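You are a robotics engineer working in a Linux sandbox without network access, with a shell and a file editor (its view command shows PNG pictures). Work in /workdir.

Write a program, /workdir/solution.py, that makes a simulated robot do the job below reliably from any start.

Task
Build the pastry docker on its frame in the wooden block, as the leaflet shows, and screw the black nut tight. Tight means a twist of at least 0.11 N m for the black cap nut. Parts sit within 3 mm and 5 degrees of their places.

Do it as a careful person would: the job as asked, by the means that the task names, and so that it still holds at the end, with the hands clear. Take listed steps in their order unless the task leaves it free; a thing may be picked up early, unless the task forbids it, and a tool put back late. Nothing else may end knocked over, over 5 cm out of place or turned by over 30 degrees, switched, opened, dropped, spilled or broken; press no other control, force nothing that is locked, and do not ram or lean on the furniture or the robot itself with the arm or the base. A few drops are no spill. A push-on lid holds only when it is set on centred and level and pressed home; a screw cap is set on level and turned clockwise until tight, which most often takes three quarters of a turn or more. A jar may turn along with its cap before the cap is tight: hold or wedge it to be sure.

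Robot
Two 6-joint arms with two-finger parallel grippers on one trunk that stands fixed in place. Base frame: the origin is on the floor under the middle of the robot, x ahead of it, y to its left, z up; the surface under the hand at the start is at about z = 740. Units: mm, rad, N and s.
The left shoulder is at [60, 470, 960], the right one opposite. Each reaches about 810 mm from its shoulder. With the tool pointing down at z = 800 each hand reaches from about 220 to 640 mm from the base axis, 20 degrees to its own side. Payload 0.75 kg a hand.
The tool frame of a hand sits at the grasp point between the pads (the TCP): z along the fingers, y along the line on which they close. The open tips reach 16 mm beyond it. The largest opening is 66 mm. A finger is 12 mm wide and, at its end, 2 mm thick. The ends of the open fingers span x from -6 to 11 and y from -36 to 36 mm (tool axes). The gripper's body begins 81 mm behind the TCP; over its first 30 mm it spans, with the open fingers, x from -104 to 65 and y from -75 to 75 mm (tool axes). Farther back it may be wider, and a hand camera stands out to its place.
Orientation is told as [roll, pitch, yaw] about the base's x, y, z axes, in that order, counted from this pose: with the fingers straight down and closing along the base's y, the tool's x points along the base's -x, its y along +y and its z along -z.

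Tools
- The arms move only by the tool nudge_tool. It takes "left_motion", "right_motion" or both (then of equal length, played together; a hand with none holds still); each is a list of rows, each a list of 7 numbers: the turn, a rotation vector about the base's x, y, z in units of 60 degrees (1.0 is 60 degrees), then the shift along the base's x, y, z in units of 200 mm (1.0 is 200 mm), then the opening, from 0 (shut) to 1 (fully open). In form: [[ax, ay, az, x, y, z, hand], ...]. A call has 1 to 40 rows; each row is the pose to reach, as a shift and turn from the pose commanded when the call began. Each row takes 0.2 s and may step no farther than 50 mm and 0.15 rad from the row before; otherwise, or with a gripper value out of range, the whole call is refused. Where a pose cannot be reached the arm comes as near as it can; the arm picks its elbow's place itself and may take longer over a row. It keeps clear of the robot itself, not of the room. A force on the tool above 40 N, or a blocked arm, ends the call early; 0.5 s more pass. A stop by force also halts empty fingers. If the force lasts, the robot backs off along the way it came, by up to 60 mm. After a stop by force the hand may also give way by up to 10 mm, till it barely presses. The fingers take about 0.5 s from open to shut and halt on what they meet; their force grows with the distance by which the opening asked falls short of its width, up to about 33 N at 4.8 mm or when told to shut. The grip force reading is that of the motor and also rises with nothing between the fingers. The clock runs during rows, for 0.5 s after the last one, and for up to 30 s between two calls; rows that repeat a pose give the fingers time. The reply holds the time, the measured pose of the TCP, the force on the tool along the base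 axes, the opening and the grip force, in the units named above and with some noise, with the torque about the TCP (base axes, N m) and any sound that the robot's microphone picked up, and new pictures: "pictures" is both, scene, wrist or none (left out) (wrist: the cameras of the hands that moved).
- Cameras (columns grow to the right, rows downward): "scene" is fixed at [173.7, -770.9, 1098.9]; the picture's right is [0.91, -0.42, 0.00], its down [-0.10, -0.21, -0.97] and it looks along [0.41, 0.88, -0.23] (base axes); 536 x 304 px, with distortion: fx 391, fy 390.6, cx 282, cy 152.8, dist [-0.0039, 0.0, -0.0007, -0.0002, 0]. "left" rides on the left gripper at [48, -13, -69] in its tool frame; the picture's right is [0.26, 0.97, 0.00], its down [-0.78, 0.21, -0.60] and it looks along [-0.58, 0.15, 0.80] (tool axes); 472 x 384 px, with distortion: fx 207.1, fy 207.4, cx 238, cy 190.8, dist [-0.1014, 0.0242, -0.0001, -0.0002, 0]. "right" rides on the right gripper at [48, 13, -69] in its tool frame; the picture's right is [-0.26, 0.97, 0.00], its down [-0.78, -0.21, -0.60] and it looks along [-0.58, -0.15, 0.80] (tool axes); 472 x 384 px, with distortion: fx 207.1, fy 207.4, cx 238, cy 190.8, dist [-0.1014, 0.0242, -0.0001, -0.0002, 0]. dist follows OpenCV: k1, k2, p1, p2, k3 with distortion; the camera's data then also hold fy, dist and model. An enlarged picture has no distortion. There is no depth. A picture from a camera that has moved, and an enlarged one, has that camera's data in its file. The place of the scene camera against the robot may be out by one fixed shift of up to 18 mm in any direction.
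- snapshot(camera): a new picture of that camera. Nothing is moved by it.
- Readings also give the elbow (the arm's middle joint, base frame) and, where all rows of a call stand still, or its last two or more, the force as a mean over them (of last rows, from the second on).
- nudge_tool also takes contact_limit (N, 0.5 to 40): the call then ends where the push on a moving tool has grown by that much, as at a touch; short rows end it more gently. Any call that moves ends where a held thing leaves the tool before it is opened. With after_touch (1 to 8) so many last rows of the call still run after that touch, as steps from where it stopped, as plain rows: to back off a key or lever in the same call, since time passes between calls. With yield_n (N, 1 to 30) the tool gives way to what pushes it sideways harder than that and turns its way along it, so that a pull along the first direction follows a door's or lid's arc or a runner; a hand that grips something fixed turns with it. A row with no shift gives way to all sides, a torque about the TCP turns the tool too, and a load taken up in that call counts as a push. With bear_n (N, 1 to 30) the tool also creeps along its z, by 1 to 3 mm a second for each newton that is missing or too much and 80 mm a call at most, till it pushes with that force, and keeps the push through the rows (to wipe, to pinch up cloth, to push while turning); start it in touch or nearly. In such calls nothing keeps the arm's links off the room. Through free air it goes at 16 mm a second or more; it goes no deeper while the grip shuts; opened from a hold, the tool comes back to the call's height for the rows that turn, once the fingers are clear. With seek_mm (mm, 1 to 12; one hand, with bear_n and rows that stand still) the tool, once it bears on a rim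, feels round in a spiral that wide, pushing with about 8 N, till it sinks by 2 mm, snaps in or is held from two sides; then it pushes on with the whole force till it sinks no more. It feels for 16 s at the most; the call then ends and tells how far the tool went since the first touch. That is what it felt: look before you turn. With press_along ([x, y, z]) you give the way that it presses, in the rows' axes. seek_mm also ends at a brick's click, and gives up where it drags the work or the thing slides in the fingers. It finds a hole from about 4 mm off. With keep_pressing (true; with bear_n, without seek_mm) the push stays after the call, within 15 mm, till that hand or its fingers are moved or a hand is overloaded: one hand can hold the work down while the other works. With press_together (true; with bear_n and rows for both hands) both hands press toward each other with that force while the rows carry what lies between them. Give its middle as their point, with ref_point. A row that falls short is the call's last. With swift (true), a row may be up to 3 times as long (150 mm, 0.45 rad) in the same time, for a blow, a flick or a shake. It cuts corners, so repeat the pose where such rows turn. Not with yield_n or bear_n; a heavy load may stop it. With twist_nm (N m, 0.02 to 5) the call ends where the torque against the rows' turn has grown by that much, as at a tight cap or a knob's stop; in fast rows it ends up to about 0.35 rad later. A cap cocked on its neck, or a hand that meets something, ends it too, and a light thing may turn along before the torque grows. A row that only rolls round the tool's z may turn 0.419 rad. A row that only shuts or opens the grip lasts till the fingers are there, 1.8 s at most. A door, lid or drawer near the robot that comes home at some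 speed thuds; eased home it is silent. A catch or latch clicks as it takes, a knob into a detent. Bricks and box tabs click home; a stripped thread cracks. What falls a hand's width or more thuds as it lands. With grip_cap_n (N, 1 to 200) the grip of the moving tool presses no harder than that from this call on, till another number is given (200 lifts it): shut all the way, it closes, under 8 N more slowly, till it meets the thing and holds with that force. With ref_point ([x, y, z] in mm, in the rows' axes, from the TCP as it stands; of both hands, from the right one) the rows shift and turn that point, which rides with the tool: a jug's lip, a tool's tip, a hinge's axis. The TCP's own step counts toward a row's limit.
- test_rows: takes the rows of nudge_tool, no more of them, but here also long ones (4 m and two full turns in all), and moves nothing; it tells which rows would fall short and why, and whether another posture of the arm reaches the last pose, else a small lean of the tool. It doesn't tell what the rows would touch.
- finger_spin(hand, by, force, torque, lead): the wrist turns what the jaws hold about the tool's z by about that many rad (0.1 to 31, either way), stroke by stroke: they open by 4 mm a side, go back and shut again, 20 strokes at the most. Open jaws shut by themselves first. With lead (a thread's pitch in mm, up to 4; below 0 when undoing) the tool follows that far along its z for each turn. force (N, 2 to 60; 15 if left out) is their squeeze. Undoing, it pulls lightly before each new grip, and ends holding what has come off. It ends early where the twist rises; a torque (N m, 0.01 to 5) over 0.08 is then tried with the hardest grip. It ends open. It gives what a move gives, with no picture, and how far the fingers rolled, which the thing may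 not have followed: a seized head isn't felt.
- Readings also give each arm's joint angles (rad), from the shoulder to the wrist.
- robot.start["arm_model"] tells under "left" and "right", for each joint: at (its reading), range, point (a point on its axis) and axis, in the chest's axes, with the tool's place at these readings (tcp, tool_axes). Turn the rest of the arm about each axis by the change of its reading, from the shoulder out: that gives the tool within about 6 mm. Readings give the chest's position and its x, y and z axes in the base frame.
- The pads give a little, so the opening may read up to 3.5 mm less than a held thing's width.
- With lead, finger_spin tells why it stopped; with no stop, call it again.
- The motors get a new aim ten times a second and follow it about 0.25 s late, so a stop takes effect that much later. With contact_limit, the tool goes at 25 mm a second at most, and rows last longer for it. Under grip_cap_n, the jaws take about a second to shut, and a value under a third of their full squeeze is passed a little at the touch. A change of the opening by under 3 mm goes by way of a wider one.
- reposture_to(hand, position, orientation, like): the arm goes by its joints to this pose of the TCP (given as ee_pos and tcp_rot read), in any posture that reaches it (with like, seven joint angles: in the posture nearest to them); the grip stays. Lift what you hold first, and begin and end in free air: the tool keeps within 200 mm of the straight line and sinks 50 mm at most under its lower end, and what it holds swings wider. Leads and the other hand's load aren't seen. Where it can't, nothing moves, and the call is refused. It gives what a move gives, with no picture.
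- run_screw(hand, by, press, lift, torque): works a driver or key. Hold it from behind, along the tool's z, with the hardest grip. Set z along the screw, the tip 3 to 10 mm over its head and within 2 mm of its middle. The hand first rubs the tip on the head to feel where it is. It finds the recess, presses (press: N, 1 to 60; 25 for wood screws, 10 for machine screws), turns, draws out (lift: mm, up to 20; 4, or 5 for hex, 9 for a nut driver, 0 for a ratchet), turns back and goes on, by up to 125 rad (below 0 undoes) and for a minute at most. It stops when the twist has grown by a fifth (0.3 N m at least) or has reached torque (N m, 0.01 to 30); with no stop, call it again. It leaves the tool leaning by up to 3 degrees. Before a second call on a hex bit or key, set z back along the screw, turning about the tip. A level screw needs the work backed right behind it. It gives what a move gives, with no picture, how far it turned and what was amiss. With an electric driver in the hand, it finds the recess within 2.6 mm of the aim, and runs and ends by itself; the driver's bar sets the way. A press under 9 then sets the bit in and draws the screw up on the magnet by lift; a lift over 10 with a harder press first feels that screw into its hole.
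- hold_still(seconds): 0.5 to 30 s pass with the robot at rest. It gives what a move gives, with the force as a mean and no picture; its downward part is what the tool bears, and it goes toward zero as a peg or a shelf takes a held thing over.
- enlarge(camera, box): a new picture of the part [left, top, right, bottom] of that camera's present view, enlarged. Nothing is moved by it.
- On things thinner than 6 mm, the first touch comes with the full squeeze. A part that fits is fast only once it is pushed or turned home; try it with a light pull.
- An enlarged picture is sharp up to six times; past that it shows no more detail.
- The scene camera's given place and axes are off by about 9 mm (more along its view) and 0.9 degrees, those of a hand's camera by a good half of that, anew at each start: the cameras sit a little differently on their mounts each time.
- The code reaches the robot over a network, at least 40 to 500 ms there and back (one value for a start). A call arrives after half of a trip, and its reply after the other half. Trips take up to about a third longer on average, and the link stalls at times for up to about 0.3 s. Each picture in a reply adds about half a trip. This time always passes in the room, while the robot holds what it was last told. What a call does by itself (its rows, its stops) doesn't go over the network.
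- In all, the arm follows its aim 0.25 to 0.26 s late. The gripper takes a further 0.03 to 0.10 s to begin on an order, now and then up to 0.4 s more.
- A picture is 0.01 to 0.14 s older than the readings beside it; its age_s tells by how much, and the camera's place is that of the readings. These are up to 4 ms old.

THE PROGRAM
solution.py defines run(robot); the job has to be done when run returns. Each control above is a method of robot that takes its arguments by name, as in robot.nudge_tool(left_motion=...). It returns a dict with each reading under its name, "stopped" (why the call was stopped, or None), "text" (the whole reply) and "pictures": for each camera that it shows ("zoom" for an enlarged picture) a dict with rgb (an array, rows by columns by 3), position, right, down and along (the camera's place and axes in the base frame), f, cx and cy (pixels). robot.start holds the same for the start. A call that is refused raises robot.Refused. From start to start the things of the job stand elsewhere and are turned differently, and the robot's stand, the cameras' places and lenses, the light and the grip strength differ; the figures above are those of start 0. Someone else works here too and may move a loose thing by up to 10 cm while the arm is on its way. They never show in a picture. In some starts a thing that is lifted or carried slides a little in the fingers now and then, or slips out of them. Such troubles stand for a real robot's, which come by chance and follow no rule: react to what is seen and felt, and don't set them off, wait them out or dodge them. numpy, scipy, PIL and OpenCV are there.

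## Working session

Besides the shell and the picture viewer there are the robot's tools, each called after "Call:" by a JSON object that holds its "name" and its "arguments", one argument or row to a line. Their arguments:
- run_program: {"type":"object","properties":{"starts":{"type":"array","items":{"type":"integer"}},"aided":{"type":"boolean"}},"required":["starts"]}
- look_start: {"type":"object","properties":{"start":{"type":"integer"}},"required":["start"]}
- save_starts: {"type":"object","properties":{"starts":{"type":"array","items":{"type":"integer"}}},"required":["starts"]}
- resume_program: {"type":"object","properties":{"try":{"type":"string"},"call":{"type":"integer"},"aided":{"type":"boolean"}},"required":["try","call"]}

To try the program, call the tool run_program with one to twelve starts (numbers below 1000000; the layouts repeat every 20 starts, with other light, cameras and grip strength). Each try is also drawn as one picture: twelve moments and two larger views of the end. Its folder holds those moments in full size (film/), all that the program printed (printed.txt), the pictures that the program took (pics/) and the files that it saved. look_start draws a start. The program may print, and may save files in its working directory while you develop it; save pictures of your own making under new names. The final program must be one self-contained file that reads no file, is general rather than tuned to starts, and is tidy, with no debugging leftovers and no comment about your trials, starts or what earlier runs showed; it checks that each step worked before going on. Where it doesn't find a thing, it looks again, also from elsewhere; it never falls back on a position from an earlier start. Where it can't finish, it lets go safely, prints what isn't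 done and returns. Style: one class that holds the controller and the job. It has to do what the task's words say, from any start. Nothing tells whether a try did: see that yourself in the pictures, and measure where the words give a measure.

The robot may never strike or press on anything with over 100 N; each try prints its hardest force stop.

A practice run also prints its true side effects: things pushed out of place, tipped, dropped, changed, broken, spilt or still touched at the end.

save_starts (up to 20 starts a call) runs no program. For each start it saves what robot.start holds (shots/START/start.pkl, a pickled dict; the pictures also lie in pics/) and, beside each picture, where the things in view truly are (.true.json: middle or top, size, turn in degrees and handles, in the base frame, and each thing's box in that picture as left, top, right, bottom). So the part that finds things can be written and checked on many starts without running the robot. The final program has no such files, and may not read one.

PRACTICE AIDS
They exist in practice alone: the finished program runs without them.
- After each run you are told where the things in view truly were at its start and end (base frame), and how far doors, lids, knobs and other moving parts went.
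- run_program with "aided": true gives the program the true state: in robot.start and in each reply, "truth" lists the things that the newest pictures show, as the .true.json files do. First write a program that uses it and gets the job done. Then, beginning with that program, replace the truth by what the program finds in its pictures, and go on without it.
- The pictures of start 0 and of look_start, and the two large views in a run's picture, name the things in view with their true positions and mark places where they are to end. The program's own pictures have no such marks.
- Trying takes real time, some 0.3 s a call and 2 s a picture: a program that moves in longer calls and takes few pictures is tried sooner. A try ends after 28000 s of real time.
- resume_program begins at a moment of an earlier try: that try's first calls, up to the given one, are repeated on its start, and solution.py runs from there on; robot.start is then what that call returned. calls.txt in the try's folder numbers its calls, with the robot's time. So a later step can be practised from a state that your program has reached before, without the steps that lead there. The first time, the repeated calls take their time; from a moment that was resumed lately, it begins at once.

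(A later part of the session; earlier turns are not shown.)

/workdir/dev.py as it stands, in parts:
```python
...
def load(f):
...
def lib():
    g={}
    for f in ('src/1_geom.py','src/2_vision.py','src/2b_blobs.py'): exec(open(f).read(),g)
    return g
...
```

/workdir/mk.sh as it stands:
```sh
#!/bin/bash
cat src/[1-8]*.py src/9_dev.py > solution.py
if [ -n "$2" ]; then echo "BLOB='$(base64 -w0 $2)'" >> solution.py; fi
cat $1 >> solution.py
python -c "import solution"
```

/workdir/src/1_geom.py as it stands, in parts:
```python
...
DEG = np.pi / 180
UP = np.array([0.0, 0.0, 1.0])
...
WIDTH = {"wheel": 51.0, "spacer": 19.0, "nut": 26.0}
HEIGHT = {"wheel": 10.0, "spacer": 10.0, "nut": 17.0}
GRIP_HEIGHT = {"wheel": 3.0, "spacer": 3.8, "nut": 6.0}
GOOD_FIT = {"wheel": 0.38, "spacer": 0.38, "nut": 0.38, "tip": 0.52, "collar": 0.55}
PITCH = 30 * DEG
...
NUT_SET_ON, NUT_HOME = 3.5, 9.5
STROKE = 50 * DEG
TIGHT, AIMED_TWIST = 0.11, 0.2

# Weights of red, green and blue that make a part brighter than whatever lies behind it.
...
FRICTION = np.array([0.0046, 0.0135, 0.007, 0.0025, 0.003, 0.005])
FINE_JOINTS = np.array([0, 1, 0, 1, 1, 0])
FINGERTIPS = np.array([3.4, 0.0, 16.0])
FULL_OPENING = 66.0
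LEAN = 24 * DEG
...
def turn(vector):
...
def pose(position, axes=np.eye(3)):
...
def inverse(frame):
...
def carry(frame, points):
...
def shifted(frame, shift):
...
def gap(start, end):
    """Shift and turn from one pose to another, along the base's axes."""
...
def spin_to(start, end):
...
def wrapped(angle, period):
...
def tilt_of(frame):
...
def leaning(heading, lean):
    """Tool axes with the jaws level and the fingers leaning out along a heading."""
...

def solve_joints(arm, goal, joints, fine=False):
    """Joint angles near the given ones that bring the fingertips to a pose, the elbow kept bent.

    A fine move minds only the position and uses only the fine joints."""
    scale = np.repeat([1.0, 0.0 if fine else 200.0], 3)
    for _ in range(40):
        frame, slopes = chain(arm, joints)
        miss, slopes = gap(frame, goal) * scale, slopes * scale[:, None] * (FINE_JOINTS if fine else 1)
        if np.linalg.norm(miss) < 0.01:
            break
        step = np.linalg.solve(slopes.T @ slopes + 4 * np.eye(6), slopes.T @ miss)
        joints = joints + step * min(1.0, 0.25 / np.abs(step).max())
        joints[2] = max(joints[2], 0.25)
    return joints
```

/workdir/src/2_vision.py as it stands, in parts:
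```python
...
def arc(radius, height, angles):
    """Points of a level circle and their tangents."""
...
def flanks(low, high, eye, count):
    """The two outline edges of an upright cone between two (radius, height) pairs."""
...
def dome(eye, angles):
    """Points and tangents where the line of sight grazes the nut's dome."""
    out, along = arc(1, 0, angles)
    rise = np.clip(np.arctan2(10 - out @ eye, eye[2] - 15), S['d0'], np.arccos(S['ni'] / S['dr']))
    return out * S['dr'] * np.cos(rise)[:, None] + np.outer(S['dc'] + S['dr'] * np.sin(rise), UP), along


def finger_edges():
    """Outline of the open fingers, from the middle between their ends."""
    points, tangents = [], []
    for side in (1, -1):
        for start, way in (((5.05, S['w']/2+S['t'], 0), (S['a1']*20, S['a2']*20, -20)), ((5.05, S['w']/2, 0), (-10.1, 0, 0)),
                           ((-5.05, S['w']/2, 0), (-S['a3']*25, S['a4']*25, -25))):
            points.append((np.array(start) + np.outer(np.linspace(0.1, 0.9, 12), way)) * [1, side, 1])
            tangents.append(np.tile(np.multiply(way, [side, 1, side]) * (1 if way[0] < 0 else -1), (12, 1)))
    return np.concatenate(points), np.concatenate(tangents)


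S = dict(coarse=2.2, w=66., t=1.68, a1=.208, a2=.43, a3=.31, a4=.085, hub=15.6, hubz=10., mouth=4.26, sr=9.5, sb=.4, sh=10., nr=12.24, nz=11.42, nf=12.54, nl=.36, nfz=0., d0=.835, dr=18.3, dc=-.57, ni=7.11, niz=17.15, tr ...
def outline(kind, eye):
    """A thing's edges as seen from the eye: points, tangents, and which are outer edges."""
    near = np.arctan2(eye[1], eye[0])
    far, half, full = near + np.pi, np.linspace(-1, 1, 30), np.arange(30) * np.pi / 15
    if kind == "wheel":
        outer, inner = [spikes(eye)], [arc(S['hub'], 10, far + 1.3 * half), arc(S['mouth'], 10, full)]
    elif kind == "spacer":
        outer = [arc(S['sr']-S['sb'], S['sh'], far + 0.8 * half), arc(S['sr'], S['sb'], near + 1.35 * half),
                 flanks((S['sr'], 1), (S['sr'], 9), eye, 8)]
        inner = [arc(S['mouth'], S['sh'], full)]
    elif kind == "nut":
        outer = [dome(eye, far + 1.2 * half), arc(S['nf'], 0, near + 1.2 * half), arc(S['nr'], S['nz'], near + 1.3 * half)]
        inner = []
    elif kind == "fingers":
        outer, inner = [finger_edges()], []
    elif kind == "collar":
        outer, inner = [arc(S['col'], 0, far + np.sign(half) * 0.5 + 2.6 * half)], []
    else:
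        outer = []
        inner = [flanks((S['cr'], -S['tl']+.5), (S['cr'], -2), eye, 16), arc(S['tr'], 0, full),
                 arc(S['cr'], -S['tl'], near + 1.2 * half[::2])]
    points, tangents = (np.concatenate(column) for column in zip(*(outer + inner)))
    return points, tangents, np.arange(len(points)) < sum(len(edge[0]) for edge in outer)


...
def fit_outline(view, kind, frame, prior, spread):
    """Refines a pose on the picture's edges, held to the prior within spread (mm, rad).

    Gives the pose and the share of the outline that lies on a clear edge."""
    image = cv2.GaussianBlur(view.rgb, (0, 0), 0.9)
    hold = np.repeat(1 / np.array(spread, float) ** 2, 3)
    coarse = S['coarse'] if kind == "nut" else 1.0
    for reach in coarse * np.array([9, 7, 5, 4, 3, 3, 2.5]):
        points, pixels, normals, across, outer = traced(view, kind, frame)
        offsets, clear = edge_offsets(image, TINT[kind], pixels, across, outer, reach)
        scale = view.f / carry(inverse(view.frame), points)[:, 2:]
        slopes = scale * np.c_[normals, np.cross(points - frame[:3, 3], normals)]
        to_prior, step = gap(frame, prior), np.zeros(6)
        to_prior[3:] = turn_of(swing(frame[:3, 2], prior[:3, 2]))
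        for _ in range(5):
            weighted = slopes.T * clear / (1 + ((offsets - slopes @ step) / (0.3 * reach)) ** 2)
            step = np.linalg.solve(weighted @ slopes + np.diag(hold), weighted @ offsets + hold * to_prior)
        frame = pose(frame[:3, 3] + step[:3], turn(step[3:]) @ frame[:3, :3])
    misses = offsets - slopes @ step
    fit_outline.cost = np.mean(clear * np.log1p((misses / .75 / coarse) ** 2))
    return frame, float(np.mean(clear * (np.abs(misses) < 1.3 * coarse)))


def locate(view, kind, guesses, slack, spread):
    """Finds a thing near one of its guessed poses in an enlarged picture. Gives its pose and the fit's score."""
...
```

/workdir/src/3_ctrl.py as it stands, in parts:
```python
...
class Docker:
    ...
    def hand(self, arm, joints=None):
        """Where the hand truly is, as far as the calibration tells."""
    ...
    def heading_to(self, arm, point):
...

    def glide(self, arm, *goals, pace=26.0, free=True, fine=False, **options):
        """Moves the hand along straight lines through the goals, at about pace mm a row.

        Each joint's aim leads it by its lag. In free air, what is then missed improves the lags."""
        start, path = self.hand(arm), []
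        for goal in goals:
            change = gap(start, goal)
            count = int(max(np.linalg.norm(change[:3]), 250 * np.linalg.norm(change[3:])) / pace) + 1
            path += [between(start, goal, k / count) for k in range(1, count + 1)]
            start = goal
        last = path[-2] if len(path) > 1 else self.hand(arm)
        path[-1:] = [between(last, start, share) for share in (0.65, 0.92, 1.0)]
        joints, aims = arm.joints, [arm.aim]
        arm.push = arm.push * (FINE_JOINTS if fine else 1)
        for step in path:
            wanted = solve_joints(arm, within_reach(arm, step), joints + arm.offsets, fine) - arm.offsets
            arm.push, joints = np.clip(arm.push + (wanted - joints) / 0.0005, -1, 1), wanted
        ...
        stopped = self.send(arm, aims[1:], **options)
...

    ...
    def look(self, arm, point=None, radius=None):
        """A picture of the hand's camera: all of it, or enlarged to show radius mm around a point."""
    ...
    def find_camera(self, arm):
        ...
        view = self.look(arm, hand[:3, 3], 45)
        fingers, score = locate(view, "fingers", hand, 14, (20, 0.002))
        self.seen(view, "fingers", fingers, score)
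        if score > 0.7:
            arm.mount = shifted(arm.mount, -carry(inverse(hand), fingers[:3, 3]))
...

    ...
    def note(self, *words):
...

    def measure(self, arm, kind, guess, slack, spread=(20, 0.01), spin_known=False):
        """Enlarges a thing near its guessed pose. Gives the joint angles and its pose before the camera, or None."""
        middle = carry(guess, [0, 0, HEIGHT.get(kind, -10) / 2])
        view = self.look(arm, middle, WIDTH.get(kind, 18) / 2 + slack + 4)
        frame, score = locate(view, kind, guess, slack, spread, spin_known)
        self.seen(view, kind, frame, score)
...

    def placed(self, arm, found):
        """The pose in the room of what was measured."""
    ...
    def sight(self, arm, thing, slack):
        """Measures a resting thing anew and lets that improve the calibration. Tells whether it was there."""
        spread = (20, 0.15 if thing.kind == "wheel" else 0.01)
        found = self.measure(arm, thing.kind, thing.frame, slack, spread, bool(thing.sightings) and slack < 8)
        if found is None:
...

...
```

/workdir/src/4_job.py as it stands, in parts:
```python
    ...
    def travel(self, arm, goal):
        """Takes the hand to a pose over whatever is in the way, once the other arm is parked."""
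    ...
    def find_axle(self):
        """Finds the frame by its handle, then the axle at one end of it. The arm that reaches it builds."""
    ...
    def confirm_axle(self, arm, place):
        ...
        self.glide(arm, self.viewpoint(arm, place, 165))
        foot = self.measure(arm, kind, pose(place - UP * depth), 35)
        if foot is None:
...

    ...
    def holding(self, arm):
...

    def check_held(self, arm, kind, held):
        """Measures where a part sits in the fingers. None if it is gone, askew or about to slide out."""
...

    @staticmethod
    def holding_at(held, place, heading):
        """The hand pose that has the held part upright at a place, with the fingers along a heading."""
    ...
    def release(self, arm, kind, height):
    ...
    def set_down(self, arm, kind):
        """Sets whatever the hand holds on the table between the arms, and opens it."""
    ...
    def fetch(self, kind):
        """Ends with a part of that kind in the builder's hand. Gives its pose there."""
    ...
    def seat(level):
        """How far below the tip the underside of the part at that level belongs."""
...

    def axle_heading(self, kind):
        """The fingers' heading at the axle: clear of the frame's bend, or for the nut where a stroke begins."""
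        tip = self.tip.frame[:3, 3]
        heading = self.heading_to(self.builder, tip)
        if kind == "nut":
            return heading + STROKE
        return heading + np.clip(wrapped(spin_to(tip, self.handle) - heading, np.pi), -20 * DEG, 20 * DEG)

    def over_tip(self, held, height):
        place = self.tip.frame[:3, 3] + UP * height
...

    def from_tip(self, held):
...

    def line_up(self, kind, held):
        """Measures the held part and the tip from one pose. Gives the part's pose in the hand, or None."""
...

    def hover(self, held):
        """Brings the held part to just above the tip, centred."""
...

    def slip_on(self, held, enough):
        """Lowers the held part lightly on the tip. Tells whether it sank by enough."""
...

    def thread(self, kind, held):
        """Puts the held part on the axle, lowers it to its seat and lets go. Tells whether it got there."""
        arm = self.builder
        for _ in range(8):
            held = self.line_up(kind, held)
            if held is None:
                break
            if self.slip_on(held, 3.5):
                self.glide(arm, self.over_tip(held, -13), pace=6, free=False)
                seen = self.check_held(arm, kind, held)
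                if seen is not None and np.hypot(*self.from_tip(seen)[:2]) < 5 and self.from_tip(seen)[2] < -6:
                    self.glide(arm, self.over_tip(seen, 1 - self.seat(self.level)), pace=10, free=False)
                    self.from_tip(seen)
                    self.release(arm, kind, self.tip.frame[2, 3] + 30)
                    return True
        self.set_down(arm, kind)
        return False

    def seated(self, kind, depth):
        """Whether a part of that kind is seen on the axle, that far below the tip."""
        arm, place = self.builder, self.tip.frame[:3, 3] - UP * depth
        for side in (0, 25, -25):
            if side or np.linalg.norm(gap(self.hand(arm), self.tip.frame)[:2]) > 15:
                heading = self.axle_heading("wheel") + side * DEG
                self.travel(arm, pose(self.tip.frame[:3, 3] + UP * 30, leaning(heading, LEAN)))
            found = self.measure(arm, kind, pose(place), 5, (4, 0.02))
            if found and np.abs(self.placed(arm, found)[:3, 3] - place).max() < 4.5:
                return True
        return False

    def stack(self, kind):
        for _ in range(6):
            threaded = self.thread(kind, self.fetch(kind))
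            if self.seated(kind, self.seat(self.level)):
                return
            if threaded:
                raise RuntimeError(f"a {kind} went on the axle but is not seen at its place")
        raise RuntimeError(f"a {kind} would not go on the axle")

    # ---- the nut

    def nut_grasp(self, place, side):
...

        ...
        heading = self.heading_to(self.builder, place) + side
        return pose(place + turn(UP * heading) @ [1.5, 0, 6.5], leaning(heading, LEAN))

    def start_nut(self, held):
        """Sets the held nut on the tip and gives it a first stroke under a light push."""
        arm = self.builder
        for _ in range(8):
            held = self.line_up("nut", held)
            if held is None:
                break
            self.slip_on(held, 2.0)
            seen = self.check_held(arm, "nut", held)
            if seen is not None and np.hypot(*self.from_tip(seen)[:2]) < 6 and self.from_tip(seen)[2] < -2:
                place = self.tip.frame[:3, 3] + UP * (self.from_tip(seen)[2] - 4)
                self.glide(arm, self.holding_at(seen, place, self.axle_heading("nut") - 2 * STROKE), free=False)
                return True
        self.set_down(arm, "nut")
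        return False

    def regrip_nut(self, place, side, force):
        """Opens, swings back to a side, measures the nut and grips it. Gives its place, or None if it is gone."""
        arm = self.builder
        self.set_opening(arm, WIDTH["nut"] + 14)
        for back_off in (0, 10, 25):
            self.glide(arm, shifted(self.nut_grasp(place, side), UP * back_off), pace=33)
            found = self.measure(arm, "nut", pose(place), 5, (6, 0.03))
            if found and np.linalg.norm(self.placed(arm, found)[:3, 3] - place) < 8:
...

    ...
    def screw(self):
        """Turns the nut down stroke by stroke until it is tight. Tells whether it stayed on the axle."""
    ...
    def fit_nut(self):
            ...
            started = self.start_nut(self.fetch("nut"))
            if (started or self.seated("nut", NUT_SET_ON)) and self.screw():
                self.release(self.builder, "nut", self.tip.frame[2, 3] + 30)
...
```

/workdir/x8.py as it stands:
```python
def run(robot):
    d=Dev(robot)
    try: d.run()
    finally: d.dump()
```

```bash
cd /workdir && sed -n 367,423p runs/016_start5/printed.txt | cut -c1-170; echo; sed -n 275,324p runs/016_start8/printed.txt | cut -c1-170; echo;  sed -n 470,500p runs/016_start1/printed.txt | cut -c1-200
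```

```text
[361 603s] === LEVEL 7
[363 608s] scan [('nut', [514.0, 261.0])]
[364 608s] seen nut [512.16 262.65 749.9 ] axis [ 0.1  -0.27] score 0.65
[364 608s]    TRUE black cap nut [512.0, 285.0, 757.0] tilt 0 yaw -89.0
[367 614s] seen nut [511.04 262.55 750.19] axis [-0.36 -0.12] score 0.56
[367 614s]    TRUE black cap nut [512.0, 285.0, 757.0] tilt 0 yaw -89.0
[367 614s] calibration [-0.   -0.15 -0.26  7.02 -1.7   1.97  0.56 -0.14  0.02] rms 0.54
[368 616s] settle [-0.69  0.73 -0.96] [ 0.22  0.19 -0.34]
[371 619s] seen nut [512.01 261.42 777.85] axis [-0.59 -0.26] score 0.54
[371 619s]    TRUE black cap nut [513.0, 284.0, 785.0] tilt 0 yaw -89.0
[371 619s] held [4.22 0.1  4.55] axis [-0.4  -0.   -0.91] width 24.6
[373 624s] seen tip [535.    37.97 865.94] axis [ 1.54 -0.23] score 0.76
[374 624s] seen nut [533.53  38.45 905.83] axis [-6.5   6.71] score 0.57
[374 624s]    TRUE black cap nut [542.0, 64.0, 915.0] tilt 7 yaw -57.0
[374 624s] held [2.98 0.45 6.24] axis [-0.38  0.01 -0.93] width 24.6
[376 630s] from tip [ 0.81 -1.33  5.47]
[377 632s] from tip [ 0.67 -0.67  4.5 ]
[378 635s] from tip [-0.07 -0.81  1.86]
[379 639s] from tip [ 2.02 -2.6  -0.64]
[380 642s] from tip [-1.61 -1.65 -0.8 ]
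[381 642s] seen nut [531.07  35.52 866.37] axis [-4.    9.55] score 0.31
[381 642s]    TRUE black cap nut [542.0, 62.0, 874.0] tilt 5 yaw -57.0
[383 644s] seen tip [532.09  38.87 865.33] axis [1.13 0.08] score 0.81
[384 644s] seen nut [536.11  36.76 901.72] axis [-5.57  6.45] score 0.47
[384 644s]    TRUE black cap nut [545.0, 62.0, 911.0] tilt 7 yaw -57.0
[384 644s] held [2.95 0.6  6.42] axis [-0.38  0.   -0.92] width 24.6
[386 650s] from tip [ 1.16 -2.74  4.28]
[387 653s] from tip [ 1.35 -1.91  2.93]
[388 655s] from tip [ 0.91 -2.    2.44]
[389 658s] from tip [-0.9   0.82  0.59]
[390 660s] from tip [-0.65  0.38  1.11]
[391 663s] from tip [ 2.28 -1.89 -0.68]
[392 666s] from tip [-0.4   0.93 -4.5 ]
[393 666s] seen nut [525.01  37.87 864.73] axis [2.6  3.03] score 0.33
[393 666s]    TRUE black cap nut [540.0, 65.0, 870.0] tilt 1 yaw -57.0
[395 669s] seen tip [535.08  41.26 858.08] axis [ 1.18 -0.08] score 0.18
[396 669s] seen tip [521.82  48.94 843.28] axis [0.92 0.14] score 0.34
[398 680s] set down [ 7.   -9.78 15.04]
[402 686s] scan []
[404 690s] scan [('nut', [365.0, 2.0])]
[407 698s] scan []
[409 701s] scan [('nut', [370.0, 31.0])]
[412 710s] scan []
[414 716s] scan []
[416 720s] scan []
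[418 722s] seen wheel [324.63  67.41 819.65] axis [0.13 0.03] score 0.2
[418 722s]    TRUE spiked wheel [337.0, 68.0, 765.0] tilt 88 yaw -140.0
[420 726s] seen wheel [168.86 -15.2  820.02] axis [-0.01 -0.05] score 0.08
[420 726s]    TRUE spiked wheel [323.0, 83.0, 765.0] tilt 87 yaw -140.0
[422 733s] scan []
[424 738s] scan []
[427 746s] scan []
[429 752s] scan []
[431 756s] scan [('wheel', [325.0, 99.0]), ('nut', [373.0, 35.0])]
[433 760s] scan []
[435 765s] scan []
Not done: the frame's axle was not found. Still to fit: nut.

[265 416s] === LEVEL 7
[267 420s] scan []
[269 423s] scan [('nut', [566.0, 48.0])]
[271 427s] scan [('nut', [555.0, 66.0])]
[272 427s] seen nut [555.54  58.08 751.17] axis [-0.1  -0.04] score 0.26
[272 427s]    TRUE black cap nut [511.0, 298.0, 757.0] tilt 0 yaw -90.0
[274 432s] scan [('nut', [520.0, 289.0])]
[275 432s] seen nut [515.97 290.82 752.34] axis [-0.05 -0.11] score 0.69
[275 432s]    TRUE black cap nut [511.0, 298.0, 757.0] tilt 0 yaw -90.0
[278 437s] seen nut [514.72 290.95 753.  ] axis [0.08 0.01] score 0.64
[278 437s]    TRUE black cap nut [511.0, 298.0, 757.0] tilt 0 yaw -90.0
[278 437s] calibration [ 0.   -0.22 -0.55  2.09 -1.07 -1.34 -0.23  0.48  0.08] rms 0.67
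[279 440s] settle [0.42 0.29 1.39] [ 0.21 -0.5  -0.31]
[280 441s] settle [0.22 2.01 1.03] [ 0.45 -0.17 -0.27]
[281 442s] settle [ 0.67 -0.68  0.9 ] [-0.15 -0.12 -0.05]
[284 445s] seen nut [518.89 290.43 777.4 ] axis [-1.53  1.  ] score 0.59
[284 445s]    TRUE black cap nut [512.0, 298.0, 782.0] tilt 0 yaw -90.0
[284 445s] held [1.04 0.37 6.26] axis [-0.38  0.01 -0.93] width 24.5
[286 450s] seen tip [542.09  56.9  870.39] axis [ 1.56 -0.13] score 0.85
[287 450s] seen nut [546.03  52.63 921.99] axis [-6.35  6.81] score 0.54
[287 450s]    TRUE black cap nut [544.0, 61.0, 926.0] tilt 8 yaw -60.0
[287 450s] held [1.01 0.18 6.24] axis [-0.37  0.01 -0.93] width 24.5
[289 454s] from tip [-0.19  1.03  3.13]
[290 457s] from tip [ 0.82 -0.74  2.79]
[291 459s] from tip [ 0.05 -0.18  0.64]
[292 462s] from tip [ 2.15  1.27 -4.48]
[293 462s] seen nut [538.23  58.41 869.29] axis [ 2.96 -1.57] score 0.34
[293 462s]    TRUE black cap nut [542.0, 66.0, 870.0] tilt 2 yaw -61.0
[295 464s] seen tip [534.5   58.74 871.72] axis [ 1.65 -0.11] score 0.23
[296 464s] seen tip [524.72  63.89 854.84] axis [ 1.73 -0.28] score 0.41
[298 474s] set down [  9.99 -10.64  22.53]
[302 480s] scan [('nut', [530.0, 109.0])]
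[304 483s] scan []
[307 491s] scan []
[309 494s] scan [('nut', [349.0, 30.0])]
[312 502s] scan []
[314 507s] scan []
[316 511s] scan []
[318 513s] seen wheel [311.04  86.65 818.22] axis [ 0.03 -0.08] score 0.15
[318 513s]    TRUE spiked wheel [303.0, 78.0, 765.0] tilt 89 yaw -137.0
[320 517s] seen wheel [186.81 -39.79 815.26] axis [-0.    0.02] score 0.1
[320 517s]    TRUE spiked wheel [303.0, 78.0, 765.0] tilt 89 yaw -137.0
[322 523s] scan []
[324 527s] scan []
[327 535s] scan []
[329 540s] scan []
[331 544s] scan [('nut', [351.0, 34.0])]
[333 548s] scan []
[335 552s] scan []
Not done: the frame's axle was not found. Still to fit: nut.

[481 940s] twist [0.07, 0.04, 0.04] [5.0, -3.9, 1.3]
[484 945s] seen nut [540.95  71.7  858.4 ] axis [-0.37 -0.13] score 0.45
[484 945s]    TRUE black cap nut [540.0, 64.0, 864.0] tilt 1 yaw 108.0
[485 948s] nut from tip [ 1.36 -0.82 -9.88]
[486 952s] twist [-0.02, -0.02, 0.06] [-4.3, 2.2, 0.0]
[489 958s] seen nut [540.23  72.14 859.03] axis [ 0.34 -1.39] score 0.47
[489 958s]    TRUE black cap nut [540.0, 65.0, 864.0] tilt 1 yaw 10.0
[490 961s] nut from tip [ 0.63 -0.37 -9.25]
  [491] STOPPED nudge_tool stopped in row 12 (left hand): the torque grew by the amount asked; the commanded pose is now the measured one
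  [491] nudge_tool: stopped in row 12 (left hand): the torque grew by the amount asked; the commanded pose is now the measured one
[495 970s] seen nut [542.49  71.26 856.62] axis [2.44 1.6 ] score 0.37
[495 970s]    TRUE black cap nut [541.0, 65.0, 864.0] tilt 1 yaw -51.0
[497 972s] seen nut [540.93  72.6  859.13] axis [ 1.64 -0.24] score 0.57
[497 972s]    TRUE black cap nut [541.0, 65.0, 864.0] tilt 1 yaw -51.0
[498 974s] settle [ 1.42 -0.86  2.98] [-0.4  -0.31  0.09]
[499 976s] settle [-0.59  1.18 -2.2 ] [ 0.21  0.06 -0.23]
[500 977s] settle [-0.83  0.07 -0.41] [ 0.29  0.32 -0.13]
[501 979s] nut from tip [ 1.33  0.09 -9.15]
[502 981s] twist [0.1, 0.03, 0.25] [4.6, -5.0, -0.1]
[503 983s] twist [-0.13, -0.04, 0.2] [1.5, -2.8, 0.2]
[504 985s] twist [0.01, 0.03, 0.23] [3.3, -3.1, -1.3]
[505 987s] twist [-0.13, -0.02, 0.29] [2.3, -3.4, -2.1]
The nut bears a twist of 0.17 N m.
[508 990s] seen nut [541.19  72.98 859.42] axis [ 1.95 -0.44] score 0.54
[508 990s]    TRUE black cap nut [541.0, 65.0, 864.0] tilt 2 yaw -61.0
[508 990s] === LEVEL 8
The docker is built and its nut is tight.
```

```bash
cd /workdir && cp -r src v/src_backup_017 && python - <<'E'
import re
def sub(f,a,b,n=1):
    s=open(f).read(); assert a in s,(f,a); open(f,'w').write(s.replace(a,b) if n==0 else s.replace(a,b,n))
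g='src/1_geom.py'
sub(g,'FINE_JOINTS = np.array([0, 1, 0, 1, 1, 0])\n','')
sub(g,'''def solve_joints(arm, goal, joints, fine=False):
    """Joint angles near the given ones that bring the fingertips to a pose, the elbow kept bent.

    A fine move minds only the position and uses only the fine joints."""
    scale = np.repeat([1.0, 0.0 if fine else 200.0], 3)''','''def solve_joints(arm, goal, joints):
    """Joint angles near the given ones that bring the fingertips to a pose, the elbow kept bent."""
    scale = np.repeat([1.0, 200.0], 3)''')
sub(g,' * (FINE_JOINTS if fine else 1)','')
sub(g,'"nut": 0.38, "tip": 0.52, "collar": 0.55}','"nut": 0.55, "tip": 0.52, "collar": 0.55, "fingers": 0.6}')
sub(g,'STROKE = 50 * DEG\n','STROKE = 50 * DEG\nSTROKE_LEAN = 31 * DEG\n')
v='src/2_vision.py'
s=open(v).read()
s=s.replace("S['d0'], np.arccos(S['ni'] / S['dr']))","0.835, 1.172)").replace("out * S['dr'] * np.cos(rise)[:, None] + np.outer(S['dc'] + S['dr'] * np.sin(rise), UP)","out * 18.3 * np.cos(rise)[:, None] + np.outer(18.3 * np.sin(rise) - 0.57, UP)")
s=s.replace('''        for start, way in (((5.05, S['w']/2+S['t'], 0), (S['a1']*20, S['a2']*20, -20)), ((5.05, S['w']/2, 0), (-10.1, 0, 0)),
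                           ((-5.05, S['w']/2, 0), (-S['a3']*25, S['a4']*25, -25))):''','''        for start, way in (((5.05, 34.68, 0), (4.16, 8.6, -20)), ((5.05, 33, 0), (-10.1, 0, 0)),
                           ((-5.05, 33, 0), (-7.75, 2.12, -25))):''')
s=re.sub(r"S = dict\(.*\)\n\n\n","",s)
s=s.replace("arc(S['hub'], 10, far + 1.3 * half), arc(S['mouth'], 10, full)","arc(15.6, 10, far + 1.3 * half), arc(4.26, 10, full)")
s=s.replace('''[arc(S['sr']-S['sb'], S['sh'], far + 0.8 * half), arc(S['sr'], S['sb'], near + 1.35 * half),
                 flanks((S['sr'], 1), (S['sr'], 9), eye, 8)]
        inner = [arc(S['mouth'], S['sh'], full)]''','''[arc(9.1, 10, far + 0.8 * half), arc(9.5, 0.4, near + 1.35 * half), flanks((9.5, 1), (9.5, 9), eye, 8)]
        inner = [arc(4.26, 10, full)]''')
s=s.replace("arc(S['nf'], 0, near + 1.2 * half), arc(S['nr'], S['nz'], near + 1.3 * half)","arc(12.54, 0, near + 1.2 * half), arc(12.24, 11.42, near + 1.3 * half)")
s=s.replace("arc(S['col'], 0,","arc(9, 0,")
s=s.replace('''[flanks((S['cr'], -S['tl']+.5), (S['cr'], -2), eye, 16), arc(S['tr'], 0, full),
                 arc(S['cr'], -S['tl'], near + 1.2 * half[::2])]''','''[flanks((2.95, -10.6), (2.95, -2), eye, 16), arc(1.97, 0, full),
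                 arc(2.95, -11.1, near + 1.2 * half[::2])]''')
s=s.replace("S['coarse'] if","2.2 if").replace("    fit_outline.cost = np.mean(clear * np.log1p((misses / .75 / coarse) ** 2))\n","")
assert "S[" not in s
open(v,'w').write(s)
print(np.arccos(7.11/18.3) if (np:=__import__('numpy')) else 0)
c='src/3_ctrl.py'
sub(c,'free=True, fine=False, **options','free=True, **options')
sub(c,'        arm.push = arm.push * (FINE_JOINTS if fine else 1)\n','')
sub(c,'joints + arm.offsets, fine)','joints + arm.offsets)')
sub(c,'locate(view, "fingers", hand, 14','locate(view, "fingers", [hand], 14')
sub(c,'score > 0.7','score > GOOD_FIT["fingers"]',0)
sub(c,'''    def measure(self, arm, kind, guess, slack, spread=(20, 0.01), spin_known=False):
        """Enlarges a thing near its guessed pose. Gives the joint angles and its pose before the camera, or None."""
        middle = carry(guess, [0, 0, HEIGHT.get(kind, -10) / 2])
        view = self.look(arm, middle, WIDTH.get(kind, 18) / 2 + slack + 4)
        frame, score = locate(view, kind, guess, slack, spread, spin_known)''','''    def measure(self, arm, kind, guesses, slack, spread=(20, 0.01)):
        """Enlarges a thing near its guessed poses. Gives the joint angles and its pose before the camera, or None."""
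        middle = carry(guesses[0], [0, 0, HEIGHT.get(kind, -10) / 2])
        view = self.look(arm, middle, WIDTH.get(kind, 18) / 2 + slack + 4)
        frame, score = locate(view, kind, guesses, slack, spread)''')
sub(c,'''        found = self.measure(arm, thing.kind, thing.frame, slack, spread, bool(thing.sightings) and slack < 8)''','''        guesses = [thing.frame] if thing.sightings and slack < 8 else any_spin(thing.kind, thing.frame)
        found = self.measure(arm, thing.kind, guesses, slack, spread)''')
s=open(v).read()
s+='''

def any_spin(kind, frame):
    """Guesses for a thing of which it is not known how it is turned about its axis."""
    return [frame @ pose(0, turn(UP * PITCH * k / 6)) for k in range(6 if kind == "wheel" else 1)]
'''
open(v,'w').write(s)
E
python - <<'E'
import pickle,numpy as np,re
np.set_printoptions(precision=3,suppress=True,linewidth=200)
from scipy.spatial.transform import Rotation as R
D=pickle.load(open('/workdir/runs/016_start1/log.pkl','rb'))
ns=[int(m[1]) for l in open('/workdir/runs/016_start1/printed.txt') if (m:=re.match(r'\[(\d+) .*\] twist',l))]
rows=[]
for n,name,k,r in D['log']:
    if n in ns:
        A=R.from_euler('xyz',r['left_tcp_rot']).as_matrix()@np.diag([-1,1,-1]); F=np.array(r['left_wrist_force']);T=np.array(r['left_torque'])
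        lever=-A@np.array([3.4+1.5,0,16])
        rows.append([T[2],(T+np.cross(lever,F)/1000)[2]]); print(n,F,T,rows[-1])
rows=np.array(rows)[:-4]; print(rows.mean(0),rows.std(0))
E
```

```text
1.171766478643142
363 [-4.2  4.  -0.1] [ 0.02 -0.16  0.07] [np.float64(0.07), np.float64(0.08083223403898504)]
369 [-4.3  2.8 -0.6] [ 0.04 -0.08  0.1 ] [np.float64(0.1), np.float64(0.11180047034618538)]
374 [-5.2  4.4  0.8] [-0.03 -0.11  0.1 ] [np.float64(0.1), np.float64(0.11392734462862844)]
379 [-4.9  2.6  0.4] [-0.09  0.03  0.08] [np.float64(0.08), np.float64(0.09355507141689866)]
384 [-6.2  3.   0. ] [-0.02  0.    0.09] [np.float64(0.09), np.float64(0.10670993908830309)]
389 [-4.7  2.6 -0.1] [-0.03 -0.02  0.05] [np.float64(0.05), np.float64(0.06242986977167224)]
394 [-3.7  1.8  0.9] [0.08 0.01 0.03] [np.float64(0.03), np.float64(0.04010122808911353)]
399 [-5.3  3.3 -0.5] [ 0.   -0.07  0.07] [np.float64(0.07), np.float64(0.08416515503296434)]
404 [-4.1  1.7  0.1] [ 0.02 -0.16  0.03] [np.float64(0.03), np.float64(0.041134406223597084)]
418 [ 2.8 -2.5 -0.2] [-0.15 -0.01  0.05] [np.float64(0.05), np.float64(0.04994116874748024)]
419 [ 1.8 -1.6 -2. ] [-0.08 -0.02  0.03] [np.float64(0.03), np.float64(0.02955494112069377)]
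420 [-0.3 -0.3 -2.8] [0.11 0.03 0.03] [np.float64(0.03), np.float64(0.031015083065674444)]
421 [ 2.1 -2.2 -1.6] [-0.08 -0.04  0.05] [np.float64(0.05), np.float64(0.04955853494649882)]
422 [ 1.1  0.  -3.1] [0.12 0.   0.05] [np.float64(0.05), np.float64(0.047817854256397806)]
423 [-0.2  0.1  5.2] [-0.14  0.15  0.06] [np.float64(0.06), np.float64(0.060261771929346154)]
424 [-1.   0.2 -2.8] [ 0.16 -0.01  0.05] [np.float64(0.05), np.float64(0.05175369240765152)]
425 [-2.4  1.3  4.7] [-0.2   0.12  0.04] [np.float64(0.04), np.float64(0.043488440525888725)]
426 [-4.   2.8 -0.2] [-0.04  0.06  0.03] [np.float64(0.03), np.float64(0.035496552202748805)]
427 [-2.  2.  0.] [-0.01  0.13  0.04] [np.float64(0.04), np.float64(0.042269426174333165)]
433 [-6.4  4.1  0.2] [0.01 0.02 0.08] [np.float64(0.08), np.float64(0.09811498609413812)]
439 [-5.1  3.5 -0.7] [0.01 0.01 0.08] [np.float64(0.08), np.float64(0.09375844016981624)]
444 [ 5.1 -3.1  0.6] [0.01 0.04 0.03] [np.float64(0.03), np.float64(0.015486488976470853)]
449 [-6.9  3.6  1.2] [0.06 0.12 0.07] [np.float64(0.07), np.float64(0.08973465673669631)]
454 [ 2.3 -2.2 -2.7] [ 0.05 -0.04  0.08] [np.float64(0.08), np.float64(0.07355284943120127)]
461 [-4.6  3.   1. ] [ 0.05 -0.06  0.04] [np.float64(0.04), np.float64(0.052510825001260225)]
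466 [-5.1  2.8  0.4] [0.03 0.02 0.02] [np.float64(0.02), np.float64(0.03425747171566104)]
471 [-5.7  3.9  1.2] [0.03 0.07 0.06] [np.float64(0.06), np.float64(0.07599698314285994)]
476 [ 4.6 -2.9  0.8] [0.07 0.12 0.01] [np.float64(0.01), np.float64(-0.0028770411108127152)]
481 [ 5.  -3.9  1.3] [0.07 0.04 0.04] [np.float64(0.04), np.float64(0.02577214721605337)]
486 [-4.3  2.2  0. ] [-0.02 -0.02  0.06] [np.float64(0.06), np.float64(0.07221151559986386)]
502 [ 4.6 -5.  -0.1] [0.1  0.03 0.25] [np.float64(0.25), np.float64(0.2508634979668202)]
503 [ 1.5 -2.8  0.2] [-0.13 -0.04  0.2 ] [np.float64(0.2), np.float64(0.2019173894420325)]
504 [ 3.3 -3.1 -1.3] [0.01 0.03 0.23] [np.float64(0.23), np.float64(0.22879027758423046)]
505 [ 2.3 -3.4 -2.1] [-0.13 -0.02  0.29] [np.float64(0.29), np.float64(0.2907234396820073)]
[0.054 0.06 ] [0.023 0.029]
```

```bash
cd /workdir && python - <<'E'
def sub(f,a,b,n=1):
    s=open(f).read(); assert a in s,(f,a); open(f,'w').write(s.replace(a,b) if n==0 else s.replace(a,b,n))
def cut(f,a,b,new):
    s=open(f).read(); i=s.index(a); j=s.index(b,i); open(f,'w').write(s[:i]+new+s[j:])
j='src/4_job.py'
sub(j,'self.measure(arm, kind, pose(place - UP * depth), 35)','self.measure(arm, kind, any_spin(kind, pose(place - UP * depth)), 35)')
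cut(j,'    def check_held(','    @staticmethod\n    def holding_at','''    def check_held(self, arm, kind, held, askew=10 * DEG):
        """Measures where a part sits in the fingers, between which it may have swung. None if gone or askew."""
        if not self.holding(arm):
            return None
        guesses = [self.hand(arm) @ pose(held[:3, 3], turn([0, pivot * DEG, 0]) @ held[:3, :3])
                   for pivot in ((0, -8, 8, -16, 16, -26, 26) if kind == "wheel" else (0, -8, 8))]
        found = self.measure(arm, kind, guesses, 6, (6, 0.1 if kind == "wheel" else 0.04))
        if found is None:
            return None
        held = inverse(self.hand(arm, found[0])) @ self.placed(arm, found)
        self.note("held", held[:3, 3], "axis", held[:3, 2], "width", self.reading[arm.name + "_grip_width"])
        return held if tilt_of(pose(0, leaning(0, LEAN)) @ held) < askew else None

''')
cut(j,'    def axle_heading(','    def over_tip','''    def axle_heading(self, kind):
        """The fingers' heading at the axle: clear of the frame's bend, or for the nut where its first stroke begins."""
        tip = self.tip.frame[:3, 3]
        heading = self.heading_to(self.builder, tip)
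        if kind == "nut":
            return heading + 15 * DEG
        return heading + np.clip(wrapped(spin_to(tip, self.handle) - heading, np.pi), -20 * DEG, 20 * DEG)

''')
cut(j,'    def line_up(','    def hover','''    def line_up(self, kind, held, touched):
        """Measures the tip and the held part from one pose. Gives the part's pose in the hand, or None.

        A part that has touched the axle may hang on it, and is not carried off to look for the frame."""
        arm = self.builder
        self.travel(arm, self.over_tip(held, 40))
        self.tip.sightings = []
        if not self.holding(arm) or self.sight(arm, self.tip, 6) or self.sight(arm, self.tip, 25) or touched:
            return self.check_held(arm, kind, held)
        self.set_down(arm, kind)
        self.find_axle()
        return None

''')
cut(j,'    def thread(','    # ---- the nut','''    def thread(self, kind, held):
        """Puts the held part on the axle, lowers it to its seat and lets go. Tells whether it got there."""
        arm = self.builder
        for attempt in range(8):
            held = self.line_up(kind, held, attempt > 0)
            if held is None:
                break
            if self.slip_on(held, 3.5):
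                self.glide(arm, self.over_tip(held, -13), pace=6, free=False)
                seen = self.check_held(arm, kind, held, 22 * DEG)
                if seen is not None and np.hypot(*self.from_tip(seen)[:2]) < 5.5 and self.from_tip(seen)[2] < -6:
                    held = shifted(held, carry(seen, 5 * UP) - carry(held, 5 * UP))
                    self.glide(arm, self.over_tip(held, 1 - self.seat(self.level)), pace=10, free=False)
                    self.from_tip(held)
                    self.release(arm, kind, self.tip.frame[2, 3] + 30)
                    return True
        return False

    def seated(self, kind, depth):
        """Whether a part of that kind is seen on the axle, that far below the tip."""
        arm, place = self.builder, self.tip.frame[:3, 3] - UP * depth
        for side in (0, 25, -25):
            if side or np.linalg.norm(gap(self.hand(arm), self.tip.frame)[:2]) > 15:
                heading = self.axle_heading("wheel") + side * DEG
                self.travel(arm, pose(self.tip.frame[:3, 3] + UP * 30, leaning(heading, LEAN)))
            found = self.measure(arm, kind, any_spin(kind, pose(place)), 5, (4, 0.02))
            if found:
                miss = self.placed(arm, found)[:3, 3] - place
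                if np.hypot(*miss[:2]) < 8 and abs(miss[2]) < 4.5:
                    return True
        return False

    def lost_at_axle(self, kind):
        """Frees the builder's hand after a failure. Tells whether the part had left it over the axle."""
        arm = self.builder
        lost = not self.holding(arm) and np.linalg.norm(gap(self.hand(arm), self.tip.frame)[:2]) < 20
        self.set_down(arm, kind)
        return lost

    def stack(self, kind):
        for _ in range(6):
            threaded = self.thread(kind, self.fetch(kind))
            if (threaded or self.lost_at_axle(kind)) and self.seated(kind, self.seat(self.level)):
                return
            if threaded:
                raise RuntimeError(f"a {kind} went on the axle but is not seen at its place")
        raise RuntimeError(f"a {kind} would not go on the axle")

''')
sub(j,'[1.5, 0, 6.5], leaning(heading, LEAN))','[1.5, 0, 6.5], leaning(heading, STROKE_LEAN))')
cut(j,'    def start_nut(','    def regrip_nut','''    def start_nut(self, held):
        """Sets the held nut on the tip and gives it a first stroke under a light push. Tells whether it is on.

        Its thread may catch at once, so it is lifted again only if it clearly stands on the rim."""
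        arm = self.builder
        for attempt in range(8):
            held = self.line_up("nut", held, attempt > 0)
            if held is None:
                break
            sunk = self.slip_on(held, 2.0)
            seen = self.check_held(arm, "nut", held)
            if self.holding(arm) and (sunk or seen is not None and self.from_tip(seen)[2] < -2):
                held = held if seen is None else seen
                place = self.tip.frame[:3, 3] - UP * (NUT_SET_ON + 4)
                self.glide(arm, self.holding_at(held, place, self.axle_heading("nut") - 45 * DEG), pace=14, free=False)
                seen = self.check_held(arm, "nut", held)
                if seen is None or self.from_tip(seen)[2] < -1:
                    return True
        return False

''')
sub(j,'if (started or self.seated("nut", NUT_SET_ON)) and self.screw():','if (started or self.lost_at_axle("nut") and self.seated("nut", NUT_SET_ON)) and self.screw():')
sub(j,'self.measure(arm, "nut", pose(place), 5, (6, 0.03))','self.measure(arm, "nut", [pose(place)], 5, (6, 0.03))')
E
cat > t8.py <<'E'
from dev import *
L=lib(); g=L
arm=SimpleNamespace(**pickle.load(open('runs/016_start1/log.pkl','rb'))['arms'][0])
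print(arm.shoulder,arm.wrist)
tip=np.array([538,66,865.]); h=np.arctan2(tip[1]-arm.shoulder[1],tip[0]-arm.shoulder[0])
for z in (0,45):
  for lean in (24,28,31,34):
    print(z,lean,[round(np.linalg.norm(L['carry'](L['pose'](tip+[0,0,z],L['leaning'](h+np.radians(s),np.radians(lean))),arm.wrist)-arm.shoulder)) for s in (0,10,15,20,30,40,50,60)])
E
python t8.py; ./mk.sh x8.py
```

```text
[ 59.8 470.1 960. ] [  -3.48   -0.04 -215.75]
0 24 [551, 553, 555, 557, 564, 573, 585, 597]
0 28 [537, 538, 541, 544, 552, 563, 576, 591]
0 31 [526, 528, 530, 534, 543, 555, 570, 587]
0 34 [516, 518, 520, 524, 534, 548, 564, 583]
45 24 [561, 563, 565, 567, 574, 583, 594, 607]
45 28 [547, 548, 550, 553, 562, 572, 585, 600]
45 31 [536, 538, 540, 543, 552, 565, 579, 596]
45 34 [525, 527, 530, 533, 543, 557, 573, 591]
```

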